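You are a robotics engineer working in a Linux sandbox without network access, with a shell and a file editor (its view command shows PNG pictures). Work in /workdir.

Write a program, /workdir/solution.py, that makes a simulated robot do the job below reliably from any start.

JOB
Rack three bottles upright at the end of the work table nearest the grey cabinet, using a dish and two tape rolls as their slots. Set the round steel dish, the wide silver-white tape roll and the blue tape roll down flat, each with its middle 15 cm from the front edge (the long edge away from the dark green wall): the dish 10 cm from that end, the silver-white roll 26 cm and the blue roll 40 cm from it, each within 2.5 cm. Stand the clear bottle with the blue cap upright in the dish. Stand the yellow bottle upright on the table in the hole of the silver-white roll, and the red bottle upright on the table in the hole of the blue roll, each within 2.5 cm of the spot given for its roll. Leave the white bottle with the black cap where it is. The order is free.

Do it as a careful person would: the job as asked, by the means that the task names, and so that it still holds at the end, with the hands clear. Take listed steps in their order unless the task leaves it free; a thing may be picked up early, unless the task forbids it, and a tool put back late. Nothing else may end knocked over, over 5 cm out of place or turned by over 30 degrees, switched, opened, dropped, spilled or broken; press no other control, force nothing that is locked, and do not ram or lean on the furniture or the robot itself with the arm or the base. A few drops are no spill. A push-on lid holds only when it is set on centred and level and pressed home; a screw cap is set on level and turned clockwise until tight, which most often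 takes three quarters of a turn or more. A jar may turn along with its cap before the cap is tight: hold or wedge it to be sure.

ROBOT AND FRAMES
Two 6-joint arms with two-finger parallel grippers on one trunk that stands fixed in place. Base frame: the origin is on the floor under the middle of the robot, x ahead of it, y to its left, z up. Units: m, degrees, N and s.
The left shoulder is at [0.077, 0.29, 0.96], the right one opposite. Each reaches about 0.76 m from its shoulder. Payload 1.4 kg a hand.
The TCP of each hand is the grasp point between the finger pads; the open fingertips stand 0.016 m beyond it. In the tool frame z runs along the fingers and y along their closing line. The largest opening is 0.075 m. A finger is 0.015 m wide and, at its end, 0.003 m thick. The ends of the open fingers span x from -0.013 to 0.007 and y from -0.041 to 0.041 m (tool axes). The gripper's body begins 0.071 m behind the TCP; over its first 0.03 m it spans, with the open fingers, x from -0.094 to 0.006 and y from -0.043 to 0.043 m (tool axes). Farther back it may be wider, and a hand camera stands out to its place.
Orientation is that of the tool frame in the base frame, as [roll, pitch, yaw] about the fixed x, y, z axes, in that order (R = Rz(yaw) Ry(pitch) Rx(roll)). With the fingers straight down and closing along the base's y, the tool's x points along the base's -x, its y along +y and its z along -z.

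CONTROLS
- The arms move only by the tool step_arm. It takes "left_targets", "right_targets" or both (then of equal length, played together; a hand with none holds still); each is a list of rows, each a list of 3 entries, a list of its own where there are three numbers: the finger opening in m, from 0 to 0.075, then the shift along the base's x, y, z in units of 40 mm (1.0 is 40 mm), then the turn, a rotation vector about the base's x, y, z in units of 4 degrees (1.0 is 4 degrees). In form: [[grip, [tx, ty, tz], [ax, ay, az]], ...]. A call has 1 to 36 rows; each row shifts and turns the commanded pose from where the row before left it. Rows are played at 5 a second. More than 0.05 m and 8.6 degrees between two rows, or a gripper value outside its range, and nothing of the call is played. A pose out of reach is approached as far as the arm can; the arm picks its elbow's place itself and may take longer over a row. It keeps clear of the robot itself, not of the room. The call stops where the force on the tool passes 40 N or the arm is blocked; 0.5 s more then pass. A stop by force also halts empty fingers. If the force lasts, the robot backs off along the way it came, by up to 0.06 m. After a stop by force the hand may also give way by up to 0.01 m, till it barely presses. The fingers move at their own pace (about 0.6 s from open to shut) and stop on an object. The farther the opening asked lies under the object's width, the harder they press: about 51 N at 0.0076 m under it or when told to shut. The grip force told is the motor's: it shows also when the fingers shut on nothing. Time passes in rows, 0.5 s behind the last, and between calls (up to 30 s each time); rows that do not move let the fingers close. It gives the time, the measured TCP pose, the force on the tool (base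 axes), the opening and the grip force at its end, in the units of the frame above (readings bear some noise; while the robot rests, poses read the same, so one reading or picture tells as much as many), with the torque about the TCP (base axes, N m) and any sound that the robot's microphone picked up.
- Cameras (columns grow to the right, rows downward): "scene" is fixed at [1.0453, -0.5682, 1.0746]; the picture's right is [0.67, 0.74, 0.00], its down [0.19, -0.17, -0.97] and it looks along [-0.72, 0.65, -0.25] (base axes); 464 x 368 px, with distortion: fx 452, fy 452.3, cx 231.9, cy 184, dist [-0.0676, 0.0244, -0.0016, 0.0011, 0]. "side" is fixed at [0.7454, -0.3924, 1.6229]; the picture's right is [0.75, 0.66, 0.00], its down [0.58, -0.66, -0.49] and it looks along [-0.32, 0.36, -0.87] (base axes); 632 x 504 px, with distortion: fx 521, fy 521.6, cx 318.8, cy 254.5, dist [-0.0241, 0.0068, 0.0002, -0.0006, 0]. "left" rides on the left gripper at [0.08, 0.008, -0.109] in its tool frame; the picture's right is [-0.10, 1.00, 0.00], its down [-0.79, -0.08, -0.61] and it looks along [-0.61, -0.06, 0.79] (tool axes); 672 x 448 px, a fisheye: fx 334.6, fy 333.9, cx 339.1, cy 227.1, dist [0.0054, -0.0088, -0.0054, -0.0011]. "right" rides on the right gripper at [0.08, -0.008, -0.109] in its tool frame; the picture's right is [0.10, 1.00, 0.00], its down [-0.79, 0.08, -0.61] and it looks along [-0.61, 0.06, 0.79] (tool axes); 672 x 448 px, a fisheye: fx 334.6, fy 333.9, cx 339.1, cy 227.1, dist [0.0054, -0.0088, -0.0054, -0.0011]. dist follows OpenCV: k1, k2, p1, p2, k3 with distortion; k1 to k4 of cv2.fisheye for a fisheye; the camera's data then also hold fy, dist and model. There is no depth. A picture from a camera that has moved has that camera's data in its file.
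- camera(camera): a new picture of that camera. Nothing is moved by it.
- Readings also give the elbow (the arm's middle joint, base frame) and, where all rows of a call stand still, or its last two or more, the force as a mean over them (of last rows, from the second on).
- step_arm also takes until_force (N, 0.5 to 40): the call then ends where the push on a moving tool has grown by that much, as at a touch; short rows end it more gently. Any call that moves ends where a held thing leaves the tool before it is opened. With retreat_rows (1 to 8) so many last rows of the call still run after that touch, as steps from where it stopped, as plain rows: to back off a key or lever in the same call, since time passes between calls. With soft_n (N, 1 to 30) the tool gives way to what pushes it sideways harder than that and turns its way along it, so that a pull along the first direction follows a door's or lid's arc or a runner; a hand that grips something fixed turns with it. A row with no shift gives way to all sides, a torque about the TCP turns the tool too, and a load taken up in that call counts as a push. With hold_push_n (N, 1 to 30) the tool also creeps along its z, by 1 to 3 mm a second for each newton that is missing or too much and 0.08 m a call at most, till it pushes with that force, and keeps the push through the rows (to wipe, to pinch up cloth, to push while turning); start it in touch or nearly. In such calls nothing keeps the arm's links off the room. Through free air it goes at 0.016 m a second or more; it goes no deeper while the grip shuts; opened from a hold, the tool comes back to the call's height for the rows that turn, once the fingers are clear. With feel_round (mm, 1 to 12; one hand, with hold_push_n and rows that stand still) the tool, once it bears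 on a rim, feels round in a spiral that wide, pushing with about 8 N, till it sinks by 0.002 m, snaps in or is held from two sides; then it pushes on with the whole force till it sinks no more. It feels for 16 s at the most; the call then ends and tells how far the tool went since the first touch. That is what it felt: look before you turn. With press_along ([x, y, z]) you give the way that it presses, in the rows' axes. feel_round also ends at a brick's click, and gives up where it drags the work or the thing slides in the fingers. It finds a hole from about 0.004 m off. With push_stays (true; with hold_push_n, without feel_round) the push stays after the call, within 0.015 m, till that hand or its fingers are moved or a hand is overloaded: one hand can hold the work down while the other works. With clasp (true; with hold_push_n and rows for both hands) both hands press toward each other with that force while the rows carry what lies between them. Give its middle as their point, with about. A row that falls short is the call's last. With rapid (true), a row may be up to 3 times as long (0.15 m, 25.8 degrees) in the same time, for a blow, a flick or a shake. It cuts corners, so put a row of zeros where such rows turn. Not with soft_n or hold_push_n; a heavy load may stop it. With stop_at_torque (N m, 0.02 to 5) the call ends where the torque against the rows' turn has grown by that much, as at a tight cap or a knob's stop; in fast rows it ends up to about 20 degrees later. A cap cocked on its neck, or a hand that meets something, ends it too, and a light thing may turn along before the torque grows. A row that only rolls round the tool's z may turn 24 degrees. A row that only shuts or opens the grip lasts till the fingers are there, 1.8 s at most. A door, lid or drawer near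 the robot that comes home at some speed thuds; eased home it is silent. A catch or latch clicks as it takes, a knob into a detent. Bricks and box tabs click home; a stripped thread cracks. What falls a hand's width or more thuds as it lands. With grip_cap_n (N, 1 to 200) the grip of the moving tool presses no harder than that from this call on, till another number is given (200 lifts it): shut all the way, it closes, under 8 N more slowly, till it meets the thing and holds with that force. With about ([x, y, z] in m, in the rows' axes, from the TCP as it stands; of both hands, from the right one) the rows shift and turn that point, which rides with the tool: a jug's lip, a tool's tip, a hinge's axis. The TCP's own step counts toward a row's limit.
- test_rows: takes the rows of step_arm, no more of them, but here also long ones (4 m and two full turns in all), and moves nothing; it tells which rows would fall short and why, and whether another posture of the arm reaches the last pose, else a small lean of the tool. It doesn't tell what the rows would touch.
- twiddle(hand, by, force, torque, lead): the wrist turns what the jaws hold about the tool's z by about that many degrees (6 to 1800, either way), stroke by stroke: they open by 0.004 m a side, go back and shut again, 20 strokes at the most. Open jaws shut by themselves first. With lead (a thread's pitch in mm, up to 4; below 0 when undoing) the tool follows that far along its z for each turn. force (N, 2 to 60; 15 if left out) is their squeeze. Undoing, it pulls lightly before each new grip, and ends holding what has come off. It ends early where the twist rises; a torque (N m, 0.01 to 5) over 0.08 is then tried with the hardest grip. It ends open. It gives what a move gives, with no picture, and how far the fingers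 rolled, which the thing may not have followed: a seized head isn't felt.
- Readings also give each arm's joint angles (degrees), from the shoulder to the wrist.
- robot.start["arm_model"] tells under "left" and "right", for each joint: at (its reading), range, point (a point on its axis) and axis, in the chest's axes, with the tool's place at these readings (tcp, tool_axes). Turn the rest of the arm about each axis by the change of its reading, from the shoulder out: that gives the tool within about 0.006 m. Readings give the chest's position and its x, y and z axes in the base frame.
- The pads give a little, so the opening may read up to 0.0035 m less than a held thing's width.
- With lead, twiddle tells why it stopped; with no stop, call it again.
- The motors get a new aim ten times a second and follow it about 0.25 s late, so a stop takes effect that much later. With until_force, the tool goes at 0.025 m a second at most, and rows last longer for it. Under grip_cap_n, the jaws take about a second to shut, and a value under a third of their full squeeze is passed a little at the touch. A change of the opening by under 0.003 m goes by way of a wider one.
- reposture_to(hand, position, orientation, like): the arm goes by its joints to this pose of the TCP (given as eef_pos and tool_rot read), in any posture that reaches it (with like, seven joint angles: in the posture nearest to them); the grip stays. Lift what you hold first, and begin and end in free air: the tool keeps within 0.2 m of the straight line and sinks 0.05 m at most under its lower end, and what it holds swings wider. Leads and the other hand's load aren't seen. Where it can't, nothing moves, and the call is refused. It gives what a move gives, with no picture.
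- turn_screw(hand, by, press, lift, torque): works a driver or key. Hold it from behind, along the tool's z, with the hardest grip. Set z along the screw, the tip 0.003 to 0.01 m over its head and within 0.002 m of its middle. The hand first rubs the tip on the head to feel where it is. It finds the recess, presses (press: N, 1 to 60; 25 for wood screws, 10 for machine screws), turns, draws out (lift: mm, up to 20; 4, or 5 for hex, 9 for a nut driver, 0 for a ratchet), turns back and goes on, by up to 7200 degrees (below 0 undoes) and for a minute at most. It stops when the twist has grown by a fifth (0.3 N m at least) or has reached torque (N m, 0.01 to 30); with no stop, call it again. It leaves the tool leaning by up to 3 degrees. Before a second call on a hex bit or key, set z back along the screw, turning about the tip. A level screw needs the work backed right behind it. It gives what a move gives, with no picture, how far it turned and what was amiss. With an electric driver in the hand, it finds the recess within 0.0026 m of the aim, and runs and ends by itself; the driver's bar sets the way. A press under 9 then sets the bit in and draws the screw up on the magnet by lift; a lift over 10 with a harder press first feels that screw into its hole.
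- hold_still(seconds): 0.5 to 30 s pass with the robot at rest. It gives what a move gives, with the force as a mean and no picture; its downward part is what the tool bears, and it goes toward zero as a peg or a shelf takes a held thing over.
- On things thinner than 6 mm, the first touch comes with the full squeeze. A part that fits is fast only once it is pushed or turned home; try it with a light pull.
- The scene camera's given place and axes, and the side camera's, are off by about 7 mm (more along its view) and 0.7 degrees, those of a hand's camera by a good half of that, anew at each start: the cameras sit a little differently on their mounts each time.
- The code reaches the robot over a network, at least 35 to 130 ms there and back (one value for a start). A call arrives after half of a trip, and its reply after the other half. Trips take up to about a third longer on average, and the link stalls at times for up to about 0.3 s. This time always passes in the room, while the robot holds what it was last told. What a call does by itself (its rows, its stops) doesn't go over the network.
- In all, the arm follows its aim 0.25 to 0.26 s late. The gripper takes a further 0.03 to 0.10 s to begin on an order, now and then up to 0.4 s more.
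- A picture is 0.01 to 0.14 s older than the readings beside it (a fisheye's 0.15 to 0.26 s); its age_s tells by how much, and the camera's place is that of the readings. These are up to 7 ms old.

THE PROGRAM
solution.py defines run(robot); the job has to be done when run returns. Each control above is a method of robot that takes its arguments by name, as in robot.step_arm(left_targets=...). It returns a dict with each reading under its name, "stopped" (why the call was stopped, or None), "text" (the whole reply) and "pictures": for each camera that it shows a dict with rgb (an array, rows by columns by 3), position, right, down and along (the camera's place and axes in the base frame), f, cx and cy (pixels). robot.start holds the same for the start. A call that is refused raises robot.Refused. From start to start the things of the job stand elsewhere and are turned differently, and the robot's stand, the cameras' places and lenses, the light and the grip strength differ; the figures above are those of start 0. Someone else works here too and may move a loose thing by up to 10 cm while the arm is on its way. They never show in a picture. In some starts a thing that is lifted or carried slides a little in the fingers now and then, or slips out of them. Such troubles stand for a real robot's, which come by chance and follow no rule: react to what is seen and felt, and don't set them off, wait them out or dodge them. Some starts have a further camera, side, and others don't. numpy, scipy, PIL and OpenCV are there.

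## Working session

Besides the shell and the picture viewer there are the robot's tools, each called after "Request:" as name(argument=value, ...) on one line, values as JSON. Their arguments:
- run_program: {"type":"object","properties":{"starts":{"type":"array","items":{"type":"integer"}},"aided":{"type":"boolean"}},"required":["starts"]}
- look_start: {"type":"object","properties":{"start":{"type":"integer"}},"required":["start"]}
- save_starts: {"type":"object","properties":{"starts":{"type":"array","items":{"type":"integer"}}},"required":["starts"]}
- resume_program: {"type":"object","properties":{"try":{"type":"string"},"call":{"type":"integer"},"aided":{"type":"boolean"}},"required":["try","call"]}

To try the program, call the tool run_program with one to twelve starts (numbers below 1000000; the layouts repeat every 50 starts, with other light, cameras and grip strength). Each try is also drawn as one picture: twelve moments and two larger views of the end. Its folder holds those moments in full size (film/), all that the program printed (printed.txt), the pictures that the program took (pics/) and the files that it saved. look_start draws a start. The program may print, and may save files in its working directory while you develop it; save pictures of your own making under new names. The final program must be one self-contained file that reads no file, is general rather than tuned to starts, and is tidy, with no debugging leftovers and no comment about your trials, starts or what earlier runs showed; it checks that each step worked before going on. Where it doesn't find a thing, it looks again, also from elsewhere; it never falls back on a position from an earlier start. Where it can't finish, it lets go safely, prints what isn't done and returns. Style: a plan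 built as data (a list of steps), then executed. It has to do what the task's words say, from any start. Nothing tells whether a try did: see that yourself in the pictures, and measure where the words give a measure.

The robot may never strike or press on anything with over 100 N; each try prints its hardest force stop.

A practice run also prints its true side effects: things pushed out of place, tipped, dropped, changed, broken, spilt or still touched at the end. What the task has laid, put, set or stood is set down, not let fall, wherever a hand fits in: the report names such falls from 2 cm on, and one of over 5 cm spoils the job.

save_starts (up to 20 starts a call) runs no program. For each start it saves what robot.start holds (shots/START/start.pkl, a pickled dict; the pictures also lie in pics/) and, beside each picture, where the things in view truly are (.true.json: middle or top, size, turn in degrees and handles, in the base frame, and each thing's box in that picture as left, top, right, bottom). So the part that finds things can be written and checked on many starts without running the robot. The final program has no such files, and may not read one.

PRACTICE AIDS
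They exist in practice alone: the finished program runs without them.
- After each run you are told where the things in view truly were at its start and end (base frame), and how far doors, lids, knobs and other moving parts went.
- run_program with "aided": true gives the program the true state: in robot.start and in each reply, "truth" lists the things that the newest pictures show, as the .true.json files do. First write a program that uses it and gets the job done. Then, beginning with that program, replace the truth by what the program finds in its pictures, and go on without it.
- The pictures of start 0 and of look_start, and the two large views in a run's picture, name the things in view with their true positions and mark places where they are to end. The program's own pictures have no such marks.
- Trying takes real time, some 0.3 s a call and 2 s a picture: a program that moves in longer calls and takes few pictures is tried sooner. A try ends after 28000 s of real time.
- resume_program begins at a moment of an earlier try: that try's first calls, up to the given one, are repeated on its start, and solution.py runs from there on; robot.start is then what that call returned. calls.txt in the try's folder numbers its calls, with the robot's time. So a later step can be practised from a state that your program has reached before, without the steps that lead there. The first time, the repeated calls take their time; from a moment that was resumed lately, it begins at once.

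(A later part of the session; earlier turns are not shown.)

```bash
cd /workdir && cat src/a_head.py src/b_arm.py
```

```text
"""Rack three bottles in a dish and two tape rolls at the cabinet end of the work table.

Seeing:   outlines of the things, the table and the fingers are fitted to every picture; one
          Kalman filter holds their places together with the errors of cameras and joints.
Planning: the job is a list of Steps (thing, hand, spot), ordered for reach and clearance.
Doing:    every stage of a step is checked by eye or by feel; after a surprise the hand is
          made safe, the table is surveyed and the rest of the list is planned again.
"""
import itertools
from collections import namedtuple
from contextlib import suppress
from functools import cache

import cv2
import numpy as np
from numpy.linalg import inv, norm
from scipy.spatial.transform import Rotation

DEG = np.pi / 180
X, Y, Z = np.eye(3)
FINGERS_DOWN = np.diag([-1.0, 1.0, -1.0])
HANDS = ("left", "right")
WIDE_OPEN = 0.075

TABLE_HEIGHT = 0.76
TABLE_BOARD = 0.03
FROM_FRONT = 0.15
FROM_END = {"dish": 0.10, "silver roll": 0.26, "blue roll": 0.40}
SLOT_OF = {"clear bottle": "dish", "yellow bottle": "silver roll", "red bottle": "blue roll"}
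JOB = (*FROM_END, *SLOT_OF)


class Upset(Exception):
    """Something is not as the running step expects it."""


# ---------------------------------------------------------------- geometry

def unit(v):
    return v / (norm(v, axis=-1, keepdims=True) + 1e-12)


def ramp(value, zero, one):
    return np.clip((value - zero) / (one - zero), 0, 1)


def xyz(x, y, z):
    return np.stack(np.broadcast_arrays(x, y, z), -1).astype(float)


def turn(vector):
    """Rotation matrices of rotation vectors."""
    vector = np.array(vector, float)
    return Rotation.from_rotvec(vector.reshape(-1, 3)).as_matrix().reshape(vector.shape + (3,))


def turn_between(a, b):
    """Rotation vectors, in base axes, that take poses a to poses b."""
    return Rotation.from_matrix(b[..., :3, :3] @ np.swapaxes(a[..., :3, :3], -1, -2)).as_rotvec()


def frame(axes, origin):
    axes, origin = np.asarray(axes, float), np.asarray(origin, float)
    pose = np.zeros(np.broadcast_shapes(axes.shape[:-2], origin.shape[:-1]) + (4, 4))
    pose[..., :3, :3], pose[..., :3, 3], pose[..., 3, 3] = axes, origin, 1
    return pose


def shift(vector):
    return frame(np.eye(3), vector)


def swing(vector, pivot):
    """The motion that turns by a rotation vector about a point."""
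    return frame(turn(vector), pivot) @ shift(-np.asarray(pivot))


def frame_of_axes(axes, origin):
    return frame(Rotation.from_matrix(np.transpose(axes)).as_matrix(), origin)


def rotate(pose, vectors):
    return vectors @ np.swapaxes(pose[..., :3, :3], -1, -2)


def carry(pose, points):
    return rotate(pose, points) + pose[..., None, :3, 3]


def local(pose, point):
    """A point in the frames of poses."""
    return np.einsum("...ji,...j->...i", pose[..., :3, :3], point - pose[..., :3, 3])


def apart(a, b):
    """Level distance between the origins of two poses."""
    return norm(a[..., :2, 3] - b[..., :2, 3], axis=-1)


def upright(pose):
    return pose[2, 2] > np.cos(7 * DEG)


def circle(count):
    angle = np.arange(count) * 2 * np.pi / count
    return xyz(np.cos(angle), np.sin(angle), 0)


def along_line(corners, spacing):
    """Points on a polyline and its direction at each."""
    points, directions = [], []
    for a, b in zip(np.array(corners, float), np.array(corners, float)[1:]):
        count = max(2, int(norm(b - a) / spacing))
        points += [a + (b - a) * (k + 0.5) / count for k in range(count)]
        directions += [unit(b - a)] * count
    return np.array(points), np.array(directions)


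# ---------------------------------------------------------------- what the things look like

GREY, DARK, BLUE, YELLOW, RED = range(5)
SPACING = 0.005


class Shape:
    """A solid of revolution that stands on its origin.

    profile: (radius, height) up its outside; rings: radii of further edges on its top;
    paint: (radius, height, rise of the normal in degrees, colour) of bands on its surface;
    hole, floor: radius and height of the hollow that takes a bottle.
    """

    def __init__(self, profile, paint, rings=(), hole=0.0, floor=0.0):
        self.profile = np.array(profile)
        self.radius, self.height = self.profile.max(0)
        self.hole, self.floor, self.middle = hole, floor, self.height / 2 * Z
        steps = np.diff(self.profile, axis=0)
        normals = np.vstack([[0, -1], unit(steps[:, ::-1] * [1, -1]), [0, 1]])
        corners = [(r, z, a, b) for (r, z), a, b in zip(profile, normals, normals[1:]) if b[1] > a[1]]
        corners += [(r, self.height, normals[-1], normals[-1]) for r in rings]
        self.rim, self.rim_way, self.below, self.above = np.swapaxes(
            [(r * e + z * Z, np.cross(Z, e), a[0] * e + a[1] * Z, b[0] * e + b[1] * Z)
             for r, z, a, b in corners for e in circle(max(20, int(2 * np.pi * r / SPACING)))], 0, 1)
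        self.flank = np.array(
            [(*point, *way, side) for a, b in zip(profile, profile[1:]) if b[1] - a[1] > SPACING
             for point, way in zip(*along_line([a, b], SPACING)) for side in (-1, 1)]).T
        self.spots = np.array([r * e + z * Z for r, z, _, _ in paint for e in circle(20)])
        self.facing = np.array([np.cos(a * DEG) * e + np.sin(a * DEG) * Z
                                for _, _, a, _ in paint for e in circle(20)])
        self.colours = np.repeat([band[3] for band in paint], 20)
        self.shell = np.array([self.radius_at(z) * e + z * Z for e in circle(20 if hole else 8)
                               for z in np.linspace(0, self.height, 2 if hole else 5)])

    def radius_at(self, height):
        return np.interp(height, self.profile[:, 1], self.profile[:, 0])

    def outline(self, eye):
        """Edge points, their directions and whether they show, for eyes in the shape's frame."""
        sight = eye[..., None, :] - self.rim
        below, above = (sight * self.below).sum(-1) > 0, (sight * self.above).sum(-1) > 0
        rim_shows = np.where(self.rim[:, 2] >= self.height, below | above, below ^ above)
        r, z, dr, dz, side = self.flank
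        cosine = (r + dr / dz * (eye[..., 2:] - z)) / (np.hypot(eye[..., :1], eye[..., 1:2]) + 1e-9)
        angle = np.arctan2(eye[..., 1:2], eye[..., :1]) + side * np.arccos(cosine.clip(-1, 1))
        c, s = np.cos(angle), np.sin(angle)
        return (np.concatenate([self.rim + 0 * sight, xyz(r * c, r * s, z)], -2),
                np.concatenate([self.rim_way + 0 * sight, xyz(dr * c, dr * s, dz)], -2),
                np.concatenate([rim_shows, abs(cosine) < 1], -1))

    def spots_show(self, eye):
        return (unit(eye[..., None, :] - self.spots) * self.facing).sum(-1) > 0.25

    def hides(self, points, eye, margin):
        """Whether the shape, grown by margin, lies between the eye and each point."""
        sight = eye - points
        nearest = ((self.middle - points) * sight).sum(-1) / (sight * sight).sum(-1)
        miss = norm(points + nearest.clip(0, 1)[..., None] * sight - self.middle, axis=-1)
        hidden = miss < np.hypot(self.radius, self.height / 2) + 0.005
        points, sight = points[hidden], sight[hidden]
        levels = np.linspace(self.profile[0, 1], self.height + max(margin, 0), 20)
        part = (levels - points[:, 2:]) / (sight[:, 2:] + 1e-9)
        reach = np.hypot(points[:, :1] + part * sight[:, :1], points[:, 1:2] + part * sight[:, 1:2])
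        inside = (reach < self.radius_at(levels) + margin) & (reach >= self.hole - margin) & (part > 0.01)
        hidden[hidden] = inside.any(-1)
        return hidden

    def distance(self, points):
        """Rough distance of points from the shape, below zero inside it."""
        r, z = np.hypot(points[..., 0], points[..., 1]), points[..., 2]
        if self.hole:
            blocks = [(np.maximum(r - self.radius, self.hole - r), z - self.height)]
        else:
            blocks = [(r - radius, np.maximum(z - top, -z)) for radius, top in self.profile[[3, 4, -1]]]
        return np.min([np.where((a > 0) & (b > 0), np.hypot(a, b), np.maximum(a, b)) for a, b in blocks], 0)


def small_bottle(colour):
    profile = [(0.019, 0), (0.022, 0.003), (0.022, 0.094), (0.0212, 0.099), (0.018, 0.105),
               (0.012, 0.111), (0.012, 0.131)]
    paint = [(0.022, 0.012, 0, colour), (0.022, 0.083, 0, colour), (0.022, 0.091, 0, colour),
             (0.0195, 0.102, 30, colour), (0.012, 0.122, 0, DARK)]
    return Shape(profile, paint)


SHAPES = {
    "blue roll": Shape([(0.0562, 0), (0.0562, 0.0247)], rings=(0.038, 0.041), hole=0.038,
                       paint=[(0.046, 0.0247, 90, BLUE), (0.052, 0.0247, 90, BLUE), (0.0562, 0.014, 0, BLUE)]),
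    "yellow bottle": small_bottle(YELLOW),
    "red bottle": small_bottle(RED),
    "clear bottle": Shape([(0.0285, 0), (0.032, 0.004), (0.032, 0.108), (0.0302, 0.116), (0.0222, 0.132),
                           (0.0132, 0.148), (0.015, 0.152), (0.015, 0.171)],
                          paint=[(0.032, 0.04, 0, GREY), (0.032, 0.08, 0, GREY), (0.026, 0.124, 28, GREY),
                                 (0.015, 0.163, 0, BLUE), (0.009, 0.171, 90, BLUE)]),
    "white bottle": small_bottle(GREY),
    "silver roll": Shape([(0.0577, 0), (0.0577, 0.048)], rings=(0.0378,), hole=0.038,
                         paint=[(0.046, 0.048, 90, GREY), (0.053, 0.048, 90, GREY)]),
    "dish": Shape([(0.0635, 0.011), (0.0752, 0.041)], hole=0.064, floor=0.014,
                  paint=[(0.035, 0.041, 90, GREY), (0.06, 0.041, 90, GREY)]),
}

# Edges of the table in its own frame: origin at the corner, x across it, y off the cabinet end.
FRONT_EDGE = along_line([(0, -0.01, -0.001), (0, -1.0, -0.001)], 0.01)
FRONT_UNDERSIDE = along_line([(0, -0.01, -TABLE_BOARD), (0, -1.0, -TABLE_BOARD)], 0.01)
END_EDGE = along_line([(0.01, 0, -0.001), (0.7, 0, -0.001)], 0.008)

# A finger in the tool frame, y counted from its pad: the edges that its camera sees, and its hull.
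FINGER_EDGES = (
    [(0.007, 0.0036, 0.0084), (0.007, 0.0072, -0.012), (0.007, 0.0138, -0.0283),
     (0.007, 0.0211, -0.0456), (0.007, 0.0239, -0.0537)],
    [(-0.0147, 0.0007, 0.0074), (-0.0202, 0.0007, 0.0002), (-0.0396, 0.0007, -0.0303)],
    [(0.0067, 0.0008, 0.0149), (0.0067, 0.0014, 0.0149), (0.0067, 0.002, 0.0149)])
FINGER_HULL = np.array(
    [(0.007, 0, 0.016), (0.007, 0.003, 0.016), (-0.011, 0, 0.016), (-0.011, 0.003, 0.016),
     (0.007, 0.025, -0.054), (-0.058, 0, -0.054), (0.007, 0, -0.072), (0.007, 0.027, -0.072)])
PALM_HULL = np.array(list(itertools.product((-0.094, 0.008), (-0.05, 0.05), (-0.06, -0.13))))


def beside_pad(points, gap, side):
    return (np.array(points) + gap / 2 * Y) * [1, side, 1]


def gripper_balls(gap):
    """Balls (x, y, z, radius in the tool frame) that cover fingers, palm, camera and wrist."""
    finger = np.array(
        [(0.003, 0.001, 0.012, 0.004), (-0.008, 0.001, 0.012, 0.004), (0.002, 0.002, -0.001, 0.005),
         (-0.015, 0.002, -0.001, 0.005), (0, 0.004, -0.016, 0.007), (-0.022, 0.004, -0.016, 0.007),
         (-0.002, 0.008, -0.032, 0.01), (-0.03, 0.008, -0.032, 0.01), (-0.004, 0.013, -0.048, 0.012)]
        + [(x, 0.013, -0.06, 0.014) for x in (-0.004, -0.024, -0.044, -0.064, -0.084)])
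    rest = [(x, y, -0.072, 0.016) for x in (-0.008, -0.044, -0.08) for y in (-0.036, -0.012, 0.012, 0.036)]
    rest += [(0.088, 0, -0.12, 0.024), (0.055, 0, -0.12, 0.012), (0.03, 0, -0.12, 0.012),
             (0.005, 0, -0.12, 0.012), (-0.048, 0, -0.11, 0.04), (-0.044, 0, -0.19, 0.075)]
    fingers = [np.c_[beside_pad(finger[:, :3], gap, side), finger[:, 3]] for side in (-1, 1)]
    return np.vstack(fingers + [rest])


# ---------------------------------------------------------------- arms

class Arm:
    """Kinematics and latest readings of one arm."""

    MARGIN = np.array([4, 4, 16, 3, 4, 5]) * DEG
    FRICTION = np.array([0.2, 0.6, 0.4, 0.25, 0.3, 0.25]) * DEG    # how far a moving joint trails its aim

    def __init__(self, hand, start):
        model, real = start["arm_model"][hand], [0, 1, 3, 4, 5, 6]
        chest = np.array(start["chest position"])
        self.hand = hand
        self.zero = np.radians(model["at"])[real]
        self.low, self.high = np.radians(model["range"])[real].T
        self.points = np.array(model["point"])[real] + chest
        self.axes = unit(np.array(model["axis"])[real])
        self.home = frame_of_axes(model["tool_axes"], model["tcp"] + chest)

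        # Restate the chain pointing ahead, with the three wrist axes square to each other.
        square = np.array([0, 20, 80, 80, 90, 0]) * DEG
        links = self.links(square)
        self.points = carry(links, self.points[:, None])[:, 0]
        self.axes = rotate(links, self.axes[:, None])[:, 0]
        self.home, self.zero = links[-1] @ self.home, square
        self.wrist = self.points[5] + self.axes[5] * (self.axes[5] @ (self.points[4] - self.points[5]))
        self.low[2] = self.solve(frame(FINGERS_DOWN, 2 * X))[2]    # the stretched elbow
        self.bias = np.zeros(6)    # true joint angles less their readings
        self.lag = np.zeros(6)     # aims less the readings
        self.grip = WIDE_OPEN
        self.read(start)

    def read(self, reply):
        axes = Rotation.from_euler("xyz", reply[self.hand + "_tool_rot"], degrees=True).as_matrix()
        self.joints = self.solve(frame(axes, reply[self.hand + "_eef_pos"]))
        self.gap = reply[self.hand + "_finger_gap"]
        self.support = reply.get(self.hand + "_mean force", reply[self.hand + "_ft_force"])[2]

    def links(self, joints):
        """The motion of each link from where it is at the zero posture."""
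        motions = swing((joints - self.zero)[..., None] * self.axes, self.points)
        return np.array(list(itertools.accumulate(np.moveaxis(motions, -3, 0), np.matmul)))

    def tool(self, joints):
        return self.links(joints)[-1] @ self.home

    def solve(self, tool):
        """Joint angles for tool poses; the elbow ends stretched where a pose is too far."""
        def in_plane(point):
            return point[0] - self.points[0, 0] + 1j * point[2]

        wrist = carry(tool, local(self.home, self.wrist)[None])[..., 0, :] - self.points[0] * [1, 1, 0]
        heading = np.arctan2(wrist[..., 1], wrist[..., 0])
        basis = np.array([self.axes[3], self.axes[4], np.cross(self.axes[3], self.axes[4])])
        m = basis @ turn(-heading[..., None] * Z) @ tool[..., :3, :3] @ self.home[:3, :3].T @ basis.T
        pitch = np.arctan2(-m[..., 1, 2], m[..., 2, 2])
        sideways = np.arcsin(m[..., 0, 2].clip(-1, 1))
        roll = np.arctan2(-m[..., 0, 1], m[..., 0, 0]) * np.sign(basis[2] @ self.axes[5])
        shoulder, elbow, cuff = map(in_plane, self.points[1:4])
        upper, fore = elbow - shoulder, cuff - elbow
        span = (np.hypot(wrist[..., 0], wrist[..., 1]) + 1j * wrist[..., 2] - shoulder
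                - (in_plane(self.wrist) - cuff) * np.exp(-1j * pitch))
        cosine = (abs(span) ** 2 - abs(upper) ** 2 - abs(fore) ** 2) / (2 * abs(upper * fore))
        bend = np.angle(fore / upper) + np.arccos(np.clip(cosine, -1, 1))
        lean = np.angle((upper + fore * np.exp(-1j * bend)) / span)
        return self.zero + np.stack(
            [heading * np.sign(self.axes[0, 2]), lean, bend, pitch - lean - bend, sideways, roll], -1)

    def slack(self, joints):
        """The least angle that any joint has left before its margin."""
        joints = joints - self.bias
        return (np.minimum(joints - self.low, self.high - joints) - self.MARGIN).min(-1)

    def reach(self, tool):
        """Joint angles for tool poses, leaned outward about the grasp point as far as the arm needs."""
        outward = unit(np.cross(tool[..., :3, 3] - self.points[0], Z))
        low, high = self.low + self.bias + self.MARGIN / 2, self.high + self.bias - self.MARGIN / 2
        for _ in range(16):
            joints = self.solve(tool)
            lean = np.maximum(0.5 * (joints[..., 3] - high[3]), low[2] - joints[..., 2]).clip(0, 8 * DEG)
            if lean.max() < 0.1 * DEG:
                break
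            tool = swing(lean[..., None] * outward, tool[..., :3, 3]) @ tool
        return joints

    def lead(self, joints):
        """Tool poses to aim at, so that the joints pass through these angles in spite of friction."""
        lags = [self.lag]
        for step in np.diff(joints, axis=0):
            self.lag = (self.lag + (4 * step).clip(-self.FRICTION, self.FRICTION)).clip(-self.FRICTION, self.FRICTION)
            lags.append(self.lag)
        return self.tool(joints + lags)
```

```bash
cd /workdir && cat src/d_plan.py
```

```text
# ---------------------------------------------------------------- grasps

# A hold, in the thing's frame: distance from its axis, height of the grasp point, height at which the
# tapering pads are centred, lean of the wall, opening before, width held, cost, and pitches of the tool.
Hold = namedtuple("Hold", "radius height level lean opening width cost pitches")
Grasp = namedtuple("Grasp", "tool opening width cost")

FROM_ABOVE = (0, 10, 20, 30, 40)
FROM_THE_SIDE = (-70, -55, 55, 70)    # for a bottle that has fallen over
SMALL_BOTTLE_HOLDS = [Hold(0, 0.086, 0.086, 0, WIDE_OPEN, 0.044, 0, FROM_ABOVE),
                      Hold(0, 0.128, 0.123, 0, 0.054, 0.024, 0.3, FROM_ABOVE),
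                      Hold(0, 0.080, 0.080, 0, 0.068, 0.044, 1, FROM_THE_SIDE),
                      Hold(0, 0.122, 0.122, 0, 0.050, 0.024, 1.4, FROM_THE_SIDE)]
HOLDS = {
    "dish": [Hold(0.0715, 0.037, 0.041, 22, 0.036, 0.003, 0, FROM_ABOVE)],
    "silver roll": [Hold(0.046, 0.037, 0.048, 0, 0.055, 0.022, 0, FROM_ABOVE)],
    "blue roll": [Hold(0.046, 0.022, 0.025, 0, 0.052, 0.020, 0, FROM_ABOVE)],
    "clear bottle": [Hold(0, 0.165, 0.163, 0, 0.066, 0.030, 0, FROM_ABOVE),
                     Hold(0, 0.096, 0.096, 0, WIDE_OPEN, 0.064, 1, FROM_THE_SIDE),
                     Hold(0, 0.162, 0.162, 0, 0.058, 0.030, 1.8, FROM_THE_SIDE)],
    "yellow bottle": SMALL_BOTTLE_HOLDS,
    "red bottle": SMALL_BOTTLE_HOLDS,
}
SPINS = frame(turn(np.arange(0, 360, 15)[:, None] * DEG * Z), np.zeros(3))
LIFT = 0.05
LEAST_CLEARANCE = 0.006


def grasps_of(hold):
    for pitch, side in itertools.product(hold.pitches, (1, -1) if hold.radius else (1,)):
        pad_middle = np.copysign(0.0065, pitch) + (hold.level - hold.height) * np.tan((17.5 - pitch) * DEG)
        axes = turn(-side * hold.lean * DEG * X) @ turn(-pitch * DEG * Y) @ FINGERS_DOWN
        yield Grasp(frame(axes, (-pad_middle, side * hold.radius, hold.height)), hold.opening, hold.width,
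                    hold.cost + min(0.3 * ((pitch - 10) / 30) ** 2, 0.8))


GRASPS = {name: [grasp for hold in holds for grasp in grasps_of(hold)] for name, holds in HOLDS.items()}


def strain(arm, tools):
    """Cost of the postures that reach tool poses and lift from them; infinite out of reach."""
    joints = arm.solve(np.array([tools, shift(LIFT * Z) @ tools]))
    slack = arm.slack(joints).min(0)
    twist = 0.04 * joints[0, ..., 5] ** 2 + 0.3 * (joints[0, ..., 4] - 90 * DEG) ** 2
    return np.where(slack > 0, 0.2 * ramp(slack, 8 * DEG, 0) + twist, np.inf)


def clearance(tools, balls, layout):
    """The least distance between balls that ride on the tool and the things of a layout."""
    least = np.ones(tools.shape[:-2])
    for name, pose in layout.items():
        distances = SHAPES[name].distance(carry(inv(pose) @ tools, balls[..., :3])) - balls[..., 3]
        least = np.minimum(least, distances.min(-1))
    return least


def altitude(tools, balls):
    """The least height over the table of balls that ride on the tool."""
    return (carry(tools, balls[..., :3])[..., 2] - balls[..., 3]).min(-1) - TABLE_HEIGHT


def tightness(room):
    return np.where(room > LEAST_CLEARANCE, 1.5 * ramp(room, 0.03, 0) ** 2, np.inf)


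def straying(tools, balls, table):
    """Cost of coming near the robot's trunk, or low over the back of the table, where tools lie."""
    points, radii = carry(tools, balls[..., :3]), balls[..., 3]
    across, _, height = np.moveaxis(local(table, points), -1, 0)
    from_tools, from_trunk = np.maximum(0.28 - across, height - 0.04) - radii, points[..., 0] - 0.14 - radii
    return ramp(from_tools.min(-1), 0.015, -0.03) + 3 * ramp(from_trunk.min(-1), 0.015, -0.12)


# ---------------------------------------------------------------- the plan

# A spot: distances from the table's front edge and from its end, and the room that a toppled thing takes besides.
Spot = namedtuple("Spot", "from_front from_end sprawl", defaults=[0])
Step = namedtuple("Step", "thing hand grasp spot")

GOALS = {name: Spot(FROM_FRONT, FROM_END[SLOT_OF.get(name, name)]) for name in JOB}
SPARE_SPOTS = [Spot(from_front, cm / 100) for from_front in (0.09, 0.13, 0.17, 0.2) for cm in range(26, 80, 4)]


def separation(a, b):
    return np.hypot(a.from_front - b.from_front, a.from_end - b.from_end)


def spot_of(scene, name):
    pose, shape = scene.place(name), SHAPES[name]
    across, off_end, _ = local(scene.pose["table"], (pose @ shift(shape.middle))[:3, 3])
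    return Spot(across, -off_end, 0 if upright(pose) or scene.holder[name] else shape.height / 2)


def spots_of(scene):
    return {name: spot_of(scene, name) for name in scene.layout() if "table" in scene.pose}


def slot_at(name, spot):
    """The slot that a thing goes into at this spot, if any."""
    return SLOT_OF.get(name) if spot == GOALS[name] else None


def pose_at(scene, name, spot):
    slot = slot_at(name, spot)
    return scene.pose["table"] @ shift((spot.from_front, -spot.from_end, SHAPES[slot].floor if slot else 0))


def leeway(name):
    """How far from its spot a thing may be left; in the dish, any place on its floor will do."""
    return 0.034 if SLOT_OF.get(name) == "dish" else 0.017


def unfinished(spots):
    """The things of the job that are not yet where they belong."""
    def home(name):
        return name in spots and not spots[name].sprawl and separation(spots[name], GOALS[name]) < leeway(name)

    return [name for name in JOB if not (home(name) and home(SLOT_OF.get(name, name)))]


def vacant(name, spot, spots):
    """Whether a thing fits at a spot among the others."""
    slot = slot_at(name, spot)
    return slot not in unfinished(spots) and all(
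        separation(spot, at) > SHAPES[name].radius + SHAPES[other].radius + at.sprawl + LEAST_CLEARANCE
        for other, at in spots.items() if other not in (name, slot))


def hindrance(name, spot, spots):
    """Cost of the things that stand in the way when one is carried straight to a spot."""
    line = np.linspace(spots[name][:2], spot[:2], 20)
    return sum(4 * SHAPES[other].height
               * ramp(norm(line - at[:2], axis=1).min() - SHAPES[name].radius - SHAPES[other].radius, 0.04, -0.08)
               for other, at in spots.items() if other not in (name, slot_at(name, spot)))


def make_plan(scene, failures):
    """The cheapest list of steps that finishes the job, or as much of it as can be done.

    Grasps like those of the steps in failures cost more, so that another way gets tried.
    """
    present = spots_of(scene)

    def pose(name, spot):
        return scene.pose[name] if spot == present[name] else pose_at(scene, name, spot)

    @cache
    def hands_at(name, spot):
        return (np.array([pose(name, spot) @ SPINS @ grasp.tool for grasp in GRASPS[name]]),
                np.array([[gripper_balls(grasp.opening)] for grasp in GRASPS[name]]))

    @cache
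    def effort(hand, name, spot):
        tools, balls = hands_at(name, spot)
        on_thing = inv(pose(name, spot)) @ tools
        costs = strain(scene.arms[hand], tools) + straying(tools, balls, scene.pose["table"])
        like = sum(ramp(norm(on_thing - step.grasp.tool, axis=(-1, -2)), 0.8, 0)
                   for step in failures if (step.thing, step.hand) == (name, hand))
        askew = abs(tools[..., 2, 1] - on_thing[..., 2, 1]) > 0.2    # the fingers could not come down around it
        return np.where(askew | (altitude(tools, balls) < 0.002), np.inf, costs + 0.1 * like ** 2)

    @cache
    def room(name, spot, other, at):
        return clearance(*hands_at(name, spot), {other: pose(other, at)})

    def handling(hand, name, spot, spots):
        """Cost of each grasp and spin for having the thing in the hand at this spot."""
        costs = effort(hand, name, spot)
        if costs.min() < np.inf and len(spots) > 1:
            rooms = [room(name, spot, other, at) for other, at in spots.items() if other != name]
            costs = costs + tightness(np.min(rooms, 0))
        return costs

    def single(name, spot, spots):
        for hand in HANDS if vacant(name, spot, spots) else ():
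            placing = handling(hand, name, spot, spots).min(1) + [grasp.cost for grasp in GRASPS[name]]
            costs = handling(hand, name, spots[name], spots) + placing[:, None]
            kind, spin = np.unravel_index(costs.argmin(), costs.shape)
            if costs.min() < np.inf:
                grasp = GRASPS[name][kind]
                step = Step(name, hand, grasp._replace(tool=SPINS[spin] @ grasp.tool), spot)
                yield 1 + costs.min() + hindrance(name, spot, spots), [step]

    def deliveries(name, spots):
        """Ways to the goal: in one go, or else by a spare spot where either hand takes it up anew."""
        ways = list(single(name, GOALS[name], spots))
        if vacant(name, GOALS[name], spots) and all(cost > 2.5 for cost, _ in ways):
            ways += [(cost + more, first + second) for spot in SPARE_SPOTS
                     for cost, first in single(name, spot, spots)
                     for more, second in single(name, GOALS[name], {**spots, name: spot})]
        return ways

    def asides(name, spots):
        rack = {slot: GOALS[slot] for slot in FROM_END}
        return [way for spot in SPARE_SPOTS if vacant(name, spot, rack) for way in single(name, spot, spots)]

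    def burdened(name, spots):
        """Whether another thing stands in it or leans on it."""
        own = pose(name, spots[name])
        return upright(own) and any(
            apart(pose(other, at) @ shift(SHAPES[other].shell), own).min() < SHAPES[name].radius - 0.008
            for other, at in spots.items() if other != name)

    @cache
    def finish(layout, detours):
        spots = dict(layout)
        movable = [name for name in JOB if name in scene.known() and not burdened(name, spots)]
        choices = [deliveries(name, spots) for name in unfinished(spots) if name in movable]
        if detours and set(unfinished(spots)) & set(scene.known()) and not any(choices):
            choices, detours = [asides(name, spots) for name in movable], detours - 1
        plans = [(20 * len(unfinished(spots)), [])]
        for cost, steps in (min(ways, key=lambda way: way[0]) for ways in choices if ways):
            more, rest = finish(tuple({**spots, steps[-1].thing: steps[-1].spot}.items()), detours)
            plans.append((cost + more, steps + rest))
        return min(plans, key=lambda plan: plan[0])

    return finish(tuple(present.items()), 2)[1]


def setting_down(scene, hand, spot, opening):
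    """Cost of each spin for setting down at a spot what the hand holds, just as it holds it."""
    arm, name, balls = scene.arms[hand], scene.load(hand), gripper_balls(opening)
    tools = pose_at(scene, name, spot) @ SPINS @ inv(scene.pose[name])
    beyond_reach = 3 - arm.slack(arm.solve(tools)) + 20 * norm(arm.tool(arm.reach(tools)) - tools, axis=(1, 2))
    return (np.minimum(strain(arm, tools), beyond_reach) + straying(tools, balls, scene.pose["table"])
            + tightness(clearance(tools, balls, scene.layout())))


def refuge(scene, hand):
    """The handiest free spot for what the hand holds."""
    name, spots = scene.load(hand), spots_of(scene)
    below = spot_of(scene, name)
    choices = [GOALS[name], *SPARE_SPOTS] + [below] * bool(0.025 < below.from_front < 0.3 - SHAPES[name].radius)
    return min(choices, key=lambda spot: (not vacant(name, spot, spots), 10 * separation(spot, below)
                                          + setting_down(scene, hand, spot, scene.arms[hand].gap + 0.03).min()))
```

```bash
cd /workdir && cat src/e_do.py
```

```text
# ---------------------------------------------------------------- ways through the air

CRUISE = TABLE_HEIGHT + 0.24
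CLIMBS = np.array([0, 0.012, 0.025, 0.04, 0.06, 0.08, 0.1, 0.125, 0.15, 0.175, 0.2, 0.23])
BERTH = 0.03    # room to keep from all things on the way


def lookout(x, y, heading):
    return frame(turn(heading * DEG * Z) @ turn(-12 * DEG * Y) @ FINGERS_DOWN, (x, y, CRUISE + 0.02))


PARKED = {"left": lookout(0.24, 0.51, 45), "right": lookout(0.24, -0.51, -45)}
LOOKOUTS = [("left", lookout(0.31, 0.27, 0)), ("right", lookout(0.31, -0.18, 0)), ("left", lookout(0.33, 0.06, -10)),
            ("right", lookout(0.42, -0.3, 35)), ("left", lookout(0.44, 0.25, -55)), ("right", lookout(0.44, -0.05, 60))]


def lookout_before(tool):
    """A lookout from which the hand sees where it is going."""
    heading = np.arctan2(-tool[0, 1], tool[1, 1])
    return lookout(tool[0, 3] - 0.05 * np.cos(heading), tool[1, 3] - 0.05 * np.sin(heading), heading / DEG)


def straight(start, goal, count=8):
    part = np.linspace(0, 1, count)[:, None]
    return frame(turn(part * turn_between(start, goal)) @ start[:3, :3],
                 start[:3, 3] + part * (goal[:3, 3] - start[:3, 3]))


def arches(arm, start, goal, lowest):
    """Many rows of tool poses that go up, across and down to a goal, of various heights and bulges."""
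    spin = np.diff(arm.reach(np.array([start, goal])), axis=0)[0] @ arm.axes[:, 2] * Z
    rest = turn_between(start, turn(-spin) @ goal[:3, :3])
    part = np.r_[np.zeros(5), np.linspace(0, 1, 25), np.ones(5)][:, None]
    rise = np.r_[np.arange(5) / 5, np.ones(25), np.arange(5)[::-1] / 5][:, None]
    line = start[:3, 3] + part * (goal[:3, 3] - start[:3, 3])
    sideways = np.cross(Z, line[-1] - line[0])
    bulges = [0 * line] + [size * sideways * np.sin(np.pi * skewed)
                           for size in (-0.4, -0.28, -0.18, -0.09, 0.09, 0.18, 0.28, 0.4)
                           for skewed in (part, part ** 2, (1 - part) ** 2)]
    levels = max(lowest, line[:, 2].min()) + CLIMBS
    return frame(turn(part * spin) @ turn(part * rest) @ start[:3, :3],
                 [line + bulge + rise * np.maximum(level - line[:, 2:], 0) * Z
                  for level in levels[(levels < CRUISE + 0.17) | (CLIMBS == 0)] for bulge in bulges])


def route(scene, hand, goal, lowest):
    """Tool poses that lead to a goal: within reach, well clear of all things, short and low."""
    arm, start, load = scene.arms[hand], scene.tool(hand), scene.load(hand)
    ways = arches(arm, start, goal, lowest)
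    joints = arm.reach(ways)
    tools, slack, balls = arm.tool(joints), arm.slack(joints), gripper_balls(max(arm.gap, arm.grip))
    costs = (norm(np.diff(ways[..., :3, 3], axis=1), axis=-1).sum(-1)
             + 10 * ramp(slack.min(-1), -9 * DEG, -15 * DEG) + 0.3 * ramp(slack, 4 * DEG, -8 * DEG).mean(-1)
             + norm(tools - ways, axis=(-1, -2)).max(-1) * (0.5 if load else 0.1))
    if load:
        shell = carry(scene.pose[load], SHAPES[load].shell)
        balls = np.vstack([balls, np.c_[shell, np.full(len(shell), 0.003)]])
        across, _, height = np.moveaxis(local(scene.pose["table"], (tools @ scene.pose[load])[..., :3, 3]), -1, 0)
        costs += 3 * height.mean(-1) + 5 * ramp(across, 0.07, -0.02).mean(-1)
    if "table" in scene.pose:
        costs += straying(tools, balls, scene.pose["table"]).max(-1)
    room = np.minimum(clearance(tools, balls, scene.layout()), altitude(tools, balls) + 0.01)
    wanted = np.minimum(room[:, :1] + 0.4 * apart(ways, start), room[:, -1:] + 0.4 * apart(ways, goal))
    lack = np.maximum(np.minimum(wanted, BERTH) - room, 0)
    best = (costs + 30 * lack.mean(-1) + 30 * lack.max(-1) + 20 * ramp(room[:, 5:-5].min(-1), 0.012, -0.03)).argmin()
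    if room[best, 5:-5].min() < min(0.003, room[best, 0]):
        raise Upset(f"the {hand} hand has no clear way")
    return tools[best]


# ---------------------------------------------------------------- doing

class Worker:
    """Moves the arms through the steps of a plan and checks what comes of each."""

    def __init__(self, robot):
        self.robot = robot
        self.arms = {hand: Arm(hand, robot.start) for hand in HANDS}
        self.scene = Scene(self.arms, robot.start["pictures"])
        self.bare_support = 0.0    # the upward force read by an empty hand that has come down in free air
        self.fixed_cameras = [camera for camera in robot.start["pictures"] if camera not in HANDS]
        for camera in (*self.fixed_cameras, *HANDS):
            self.scene.observe(camera, robot.start["pictures"][camera])

    # -- moving

    def play(self, hand, rows, **options):
        """Play rows of (shift, turn) as far as the arm can follow them, then let it come to rest."""
        rows = [[self.arms[hand].grip, (step / 0.04).tolist(), (twist / (4 * DEG)).tolist()]
                for step, twist in [*rows, *np.zeros((3, 2, 3))]]
        for first in range(0, len(rows), 36):
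            reply = self.robot.step_arm(**{hand + "_targets": rows[first:first + 36]}, **options)
            for arm in self.arms.values():
                arm.read(reply)
            if reply["stopped"] or any("out of reach" in key for key in reply):
                self.arms[hand].lag = np.zeros(6)
                break
        if reply["stopped"]:
            raise Upset(f"the {hand} arm {reply['stopped']}")

    def follow(self, hand, poses, pace, **options):
        """Go through true tool poses at pace (m a row), starting and ending gently."""
        arm = self.arms[hand]
        joints = np.vstack([arm.joints, arm.reach(poses[1:]) - arm.bias])
        tools = arm.tool(joints)
        lengths = np.maximum(norm(np.diff(tools[:, :3, 3], axis=0), axis=1),
                             0.3 * norm(turn_between(tools[:-1], tools[1:]), axis=1))
        progress = np.r_[0, np.cumsum(lengths + 1e-9)]
        count = int(progress[-1] / pace) + 3
        speed = np.minimum(np.minimum(np.arange(count) + 1, count - np.arange(count)), 3)
        marks = np.r_[0, np.cumsum(speed)] / speed.sum() * progress[-1]
        aims = arm.lead(np.transpose([np.interp(marks, progress, joint) for joint in joints.T]))
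        self.play(hand, zip(np.diff(aims[:, :3, 3], axis=0), turn_between(aims[:-1], aims[1:])), **options)

    def height_over(self, hand, pose):
        return self.scene.tool(hand)[2, 3] - pose[2, 3]

    def travel(self, hand, goal, lowest=TABLE_HEIGHT):
        for _ in range(3):
            self.follow(hand, route(self.scene, hand, goal, lowest), 0.02 if self.scene.load(hand) else 0.03)
            if max(apart(self.scene.tool(hand), goal), abs(self.height_over(hand, goal))) < 0.03:
                return
        raise Upset(f"the {hand} hand does not get where it is sent")

    def slide(self, hand, goal, **options):
        self.follow(hand, straight(self.scene.tool(hand), goal), 0.012, **options)

    def centre(self, hand, goal, tolerance):
        """Go level to above a pose, again and again while the soft joints lag behind."""
        for _ in range(3):
            here = self.scene.tool(hand)
            if apart(here, goal) > tolerance or norm(turn_between(here, goal)) > 2.5 * DEG:
                self.slide(hand, shift(self.height_over(hand, goal) * Z) @ goal)
            if apart(self.scene.tool(hand), goal) < tolerance:
                return
        if apart(self.scene.tool(hand), goal) > tolerance + 0.006:
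            raise Upset(f"the {hand} hand does not get over its mark")

    def sink(self, hand, goal, tolerance):
        for _ in range(3):
            if self.height_over(hand, goal) < tolerance:
                return
            self.slide(hand, goal, until_force=25)
            if self.arms[hand].support > 7:
                break
        if self.height_over(hand, goal) > tolerance + 0.005:
            raise Upset(f"the {hand} hand does not get down")

    def touch_down(self, hand, goal):
        """Lower a load by small steps until the table has taken its weight over."""
        self.sink(hand, goal, 0.004)
        for _ in range(6):
            if self.arms[hand].support > self.bare_support + 0.8:
                break
            self.slide(hand, shift(-0.003 * Z) @ self.scene.tool(hand))

    def rise(self, hand, height):
        goal = shift(height * Z) @ self.scene.tool(hand)
        for _ in range(3):
            if self.height_over(hand, goal) < 0:
                self.slide(hand, shift(0.012 * Z) @ goal)

    def park(self, hand):
        if apart(self.scene.tool(hand), PARKED[hand]) > 0.05:
            self.travel(hand, PARKED[hand], CRUISE)

    def bring(self, hand, goal, opening):
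        """Take an empty hand over the table, with the other one out of its way."""
        self.park(HANDS[hand == "left"])
        self.arms[hand].grip = opening
        self.travel(hand, goal, CRUISE)

    def set_grip(self, hand, opening):
        self.arms[hand].grip = opening
        self.play(hand, [])

    def let_go(self, hand, opening):
        """Open by degrees, so that neither finger drags the thing along."""
        name, gap = self.scene.load(hand), self.arms[hand].gap
        if name:
            self.scene.release(name)
        for width in (gap + 0.004, gap + 0.01, opening):
            self.set_grip(hand, min(width, WIDE_OPEN))

    # -- looking

    def look(self, *cameras):
        for camera in cameras:
            self.scene.observe(camera, self.robot.camera(camera=camera)["pictures"][camera])

    def survey(self):
        """Look over the table, and from more and more places while something is not found."""
        for hand, pose in LOOKOUTS:
            self.bring(hand, pose, WIDE_OPEN)
            self.look(*self.fixed_cameras, hand)
            if "table" in self.scene.pose and not self.scene.missing:
                return
        if "table" not in self.scene.pose:
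            raise Upset("the corner of the table is not to be seen")

    def expect(self, name, pose, tolerance):
        """The last picture has to show the thing at this pose."""
        seen = self.scene.place(name)
        turned = norm(seen[:3, 2] - pose[:3, 2]) > 12 * DEG
        if self.scene.sightings[name].match < Scene.DOUBTED or apart(seen, pose) > tolerance or turned:
            raise Upset(f"the {name} is not seen where it was expected")

    def expect_room(self, name, tool, opening):
        others = {other: pose for other, pose in self.scene.layout().items() if other != name}
        if clearance(tool, gripper_balls(opening), others) < LEAST_CLEARANCE / 2:
            raise Upset(f"there is no room for the hand beside the {name}")

    def holds(self, hand):
        return self.arms[hand].grip == 0 and self.arms[hand].gap > 0.001

    def clear_of(self, name):
        """The height of the grasp point at which the fingers are clear over a thing."""
        return carry(self.scene.place(name), SHAPES[name].shell)[:, 2].max() + 0.04

    # -- one step

    def pick(self, name, hand, grasp):
        scene, arm, planned = self.scene, self.arms[hand], self.scene.place(name)

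        def target(height=0.0):
            return shift(height * Z) @ scene.place(name) @ grasp.tool

        def look_again():
            self.look(hand)
            self.expect(name, planned, 0.02)
            self.expect_room(name, target(), grasp.opening)

        self.bring(hand, lookout_before(target()), grasp.opening)
        look_again()
        self.travel(hand, target(self.clear_of(name) - target()[2, 3]))
        look_again()
        self.centre(hand, target(), min(0.005, (grasp.opening - grasp.width) / 4))
        self.sink(hand, target(0.006), 0.012)
        look_again()
        self.sink(hand, target(), 0.002)
        self.bare_support = np.clip(arm.support, 1.2, 2.5)
        self.centre(hand, target(), 0.003)
        self.set_grip(hand, 0.0)
        width = arm.gap
        if not self.holds(hand) or abs(width - grasp.width) > 0.008:
            self.let_go(hand, grasp.opening)
            raise Upset(f"the fingers did not get hold of the {name}")
        scene.take(name, hand)
        gripped = inv(scene.pose[name])
        self.rise(hand, 0.012)
        self.look("scene", hand)
        slid = self.height_over(hand, scene.place(name) @ gripped) > 0.0065 or arm.gap < width - 0.0008
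        if slid or not self.holds(hand) or scene.sightings[name].match < Scene.GONE:
            raise Upset(f"the {name} does not sit well in the fingers")

    def place(self, name, hand, spot):
        scene, slot = self.scene, slot_at(name, spot)
        opening = min(self.arms[hand].gap + 0.034, WIDE_OPEN)
        spin = SPINS[setting_down(scene, hand, spot, opening).argmin()]

        def destination():
            return scene.standing(name, scene.pose[slot][:2, 3]) if slot else pose_at(scene, name, spot)

        def target(height=0.0):
            return shift(height * Z) @ destination() @ spin @ inv(scene.pose[name])

        def check():
            if not self.holds(hand):
                raise Upset(f"the {name} has slipped out")
            if slot in scene.missing or not vacant(name, spot, spots_of(scene)):
                raise Upset(f"the place for the {name} is not ready")
            self.expect_room(name, target(), opening)

        check()
        self.travel(hand, target(0.03 + (SHAPES[slot].height - SHAPES[slot].floor if slot else 0)))
        self.look(hand)
        check()
        self.centre(hand, target(), 0.005)
        self.sink(hand, target(0.012), 0.012)
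        self.look(hand)
        check()
        self.centre(hand, target(), 0.004)
        self.touch_down(hand, target())
        self.let_go(hand, opening)
        self.look(hand)
        self.rise(hand, self.clear_of(name) - scene.tool(hand)[2, 3])
        self.look(hand)
        self.expect(name, destination(), leeway(name))

    def do(self, step):
        missing = set(self.scene.missing)
        self.pick(step.thing, step.hand, step.grasp)
        self.place(step.thing, step.hand, step.spot)
        for name in self.scene.missing - missing:
            raise Upset(f"the {name} is no longer where it was")

    def clear_hands(self):
        """Set down what a hand still holds, and raise the hands from the table."""
        for hand in HANDS:
            name = self.scene.load(hand)
            if name and self.holds(hand):
                self.look(hand)
                self.place(name, hand, refuge(self.scene, hand))
            elif name:
                self.scene.lose(name)
            self.rise(hand, CRUISE - 0.03 - self.scene.tool(hand)[2, 3])

    def give_up(self):
        """Lower what a hand holds until it rests on whatever is under it, let go and draw back."""
        for hand, arm in self.arms.items():
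            for _ in range(30 if self.holds(hand) else 0):
                if arm.support < 5:
                    self.slide(hand, shift(-0.01 * Z) @ self.scene.tool(hand))
            self.let_go(hand, arm.gap + 0.02)
            self.rise(hand, CRUISE - self.scene.tool(hand)[2, 3])


ROUNDS = 16


def run(robot):
    worker, failures = Worker(robot), []
    for _ in range(ROUNDS):
        step = None
        try:
            worker.clear_hands()
            worker.survey()
            plan = make_plan(worker.scene, failures)
            if not plan:
                break
            for step in plan:
                worker.do(step)
        except (Upset, robot.Refused) as upset:
            print("Planning again:", upset)
            failures += [step] if step else []
    else:
        for ending in (worker.clear_hands, worker.give_up):
            with suppress(Upset, robot.Refused):
                ending()
    spots = spots_of(worker.scene)
    left = unfinished({name: spots[name] for name in worker.scene.known() if name in spots})
    print("Not done: " + ", ".join(left) if left else "All three bottles are racked.")
```

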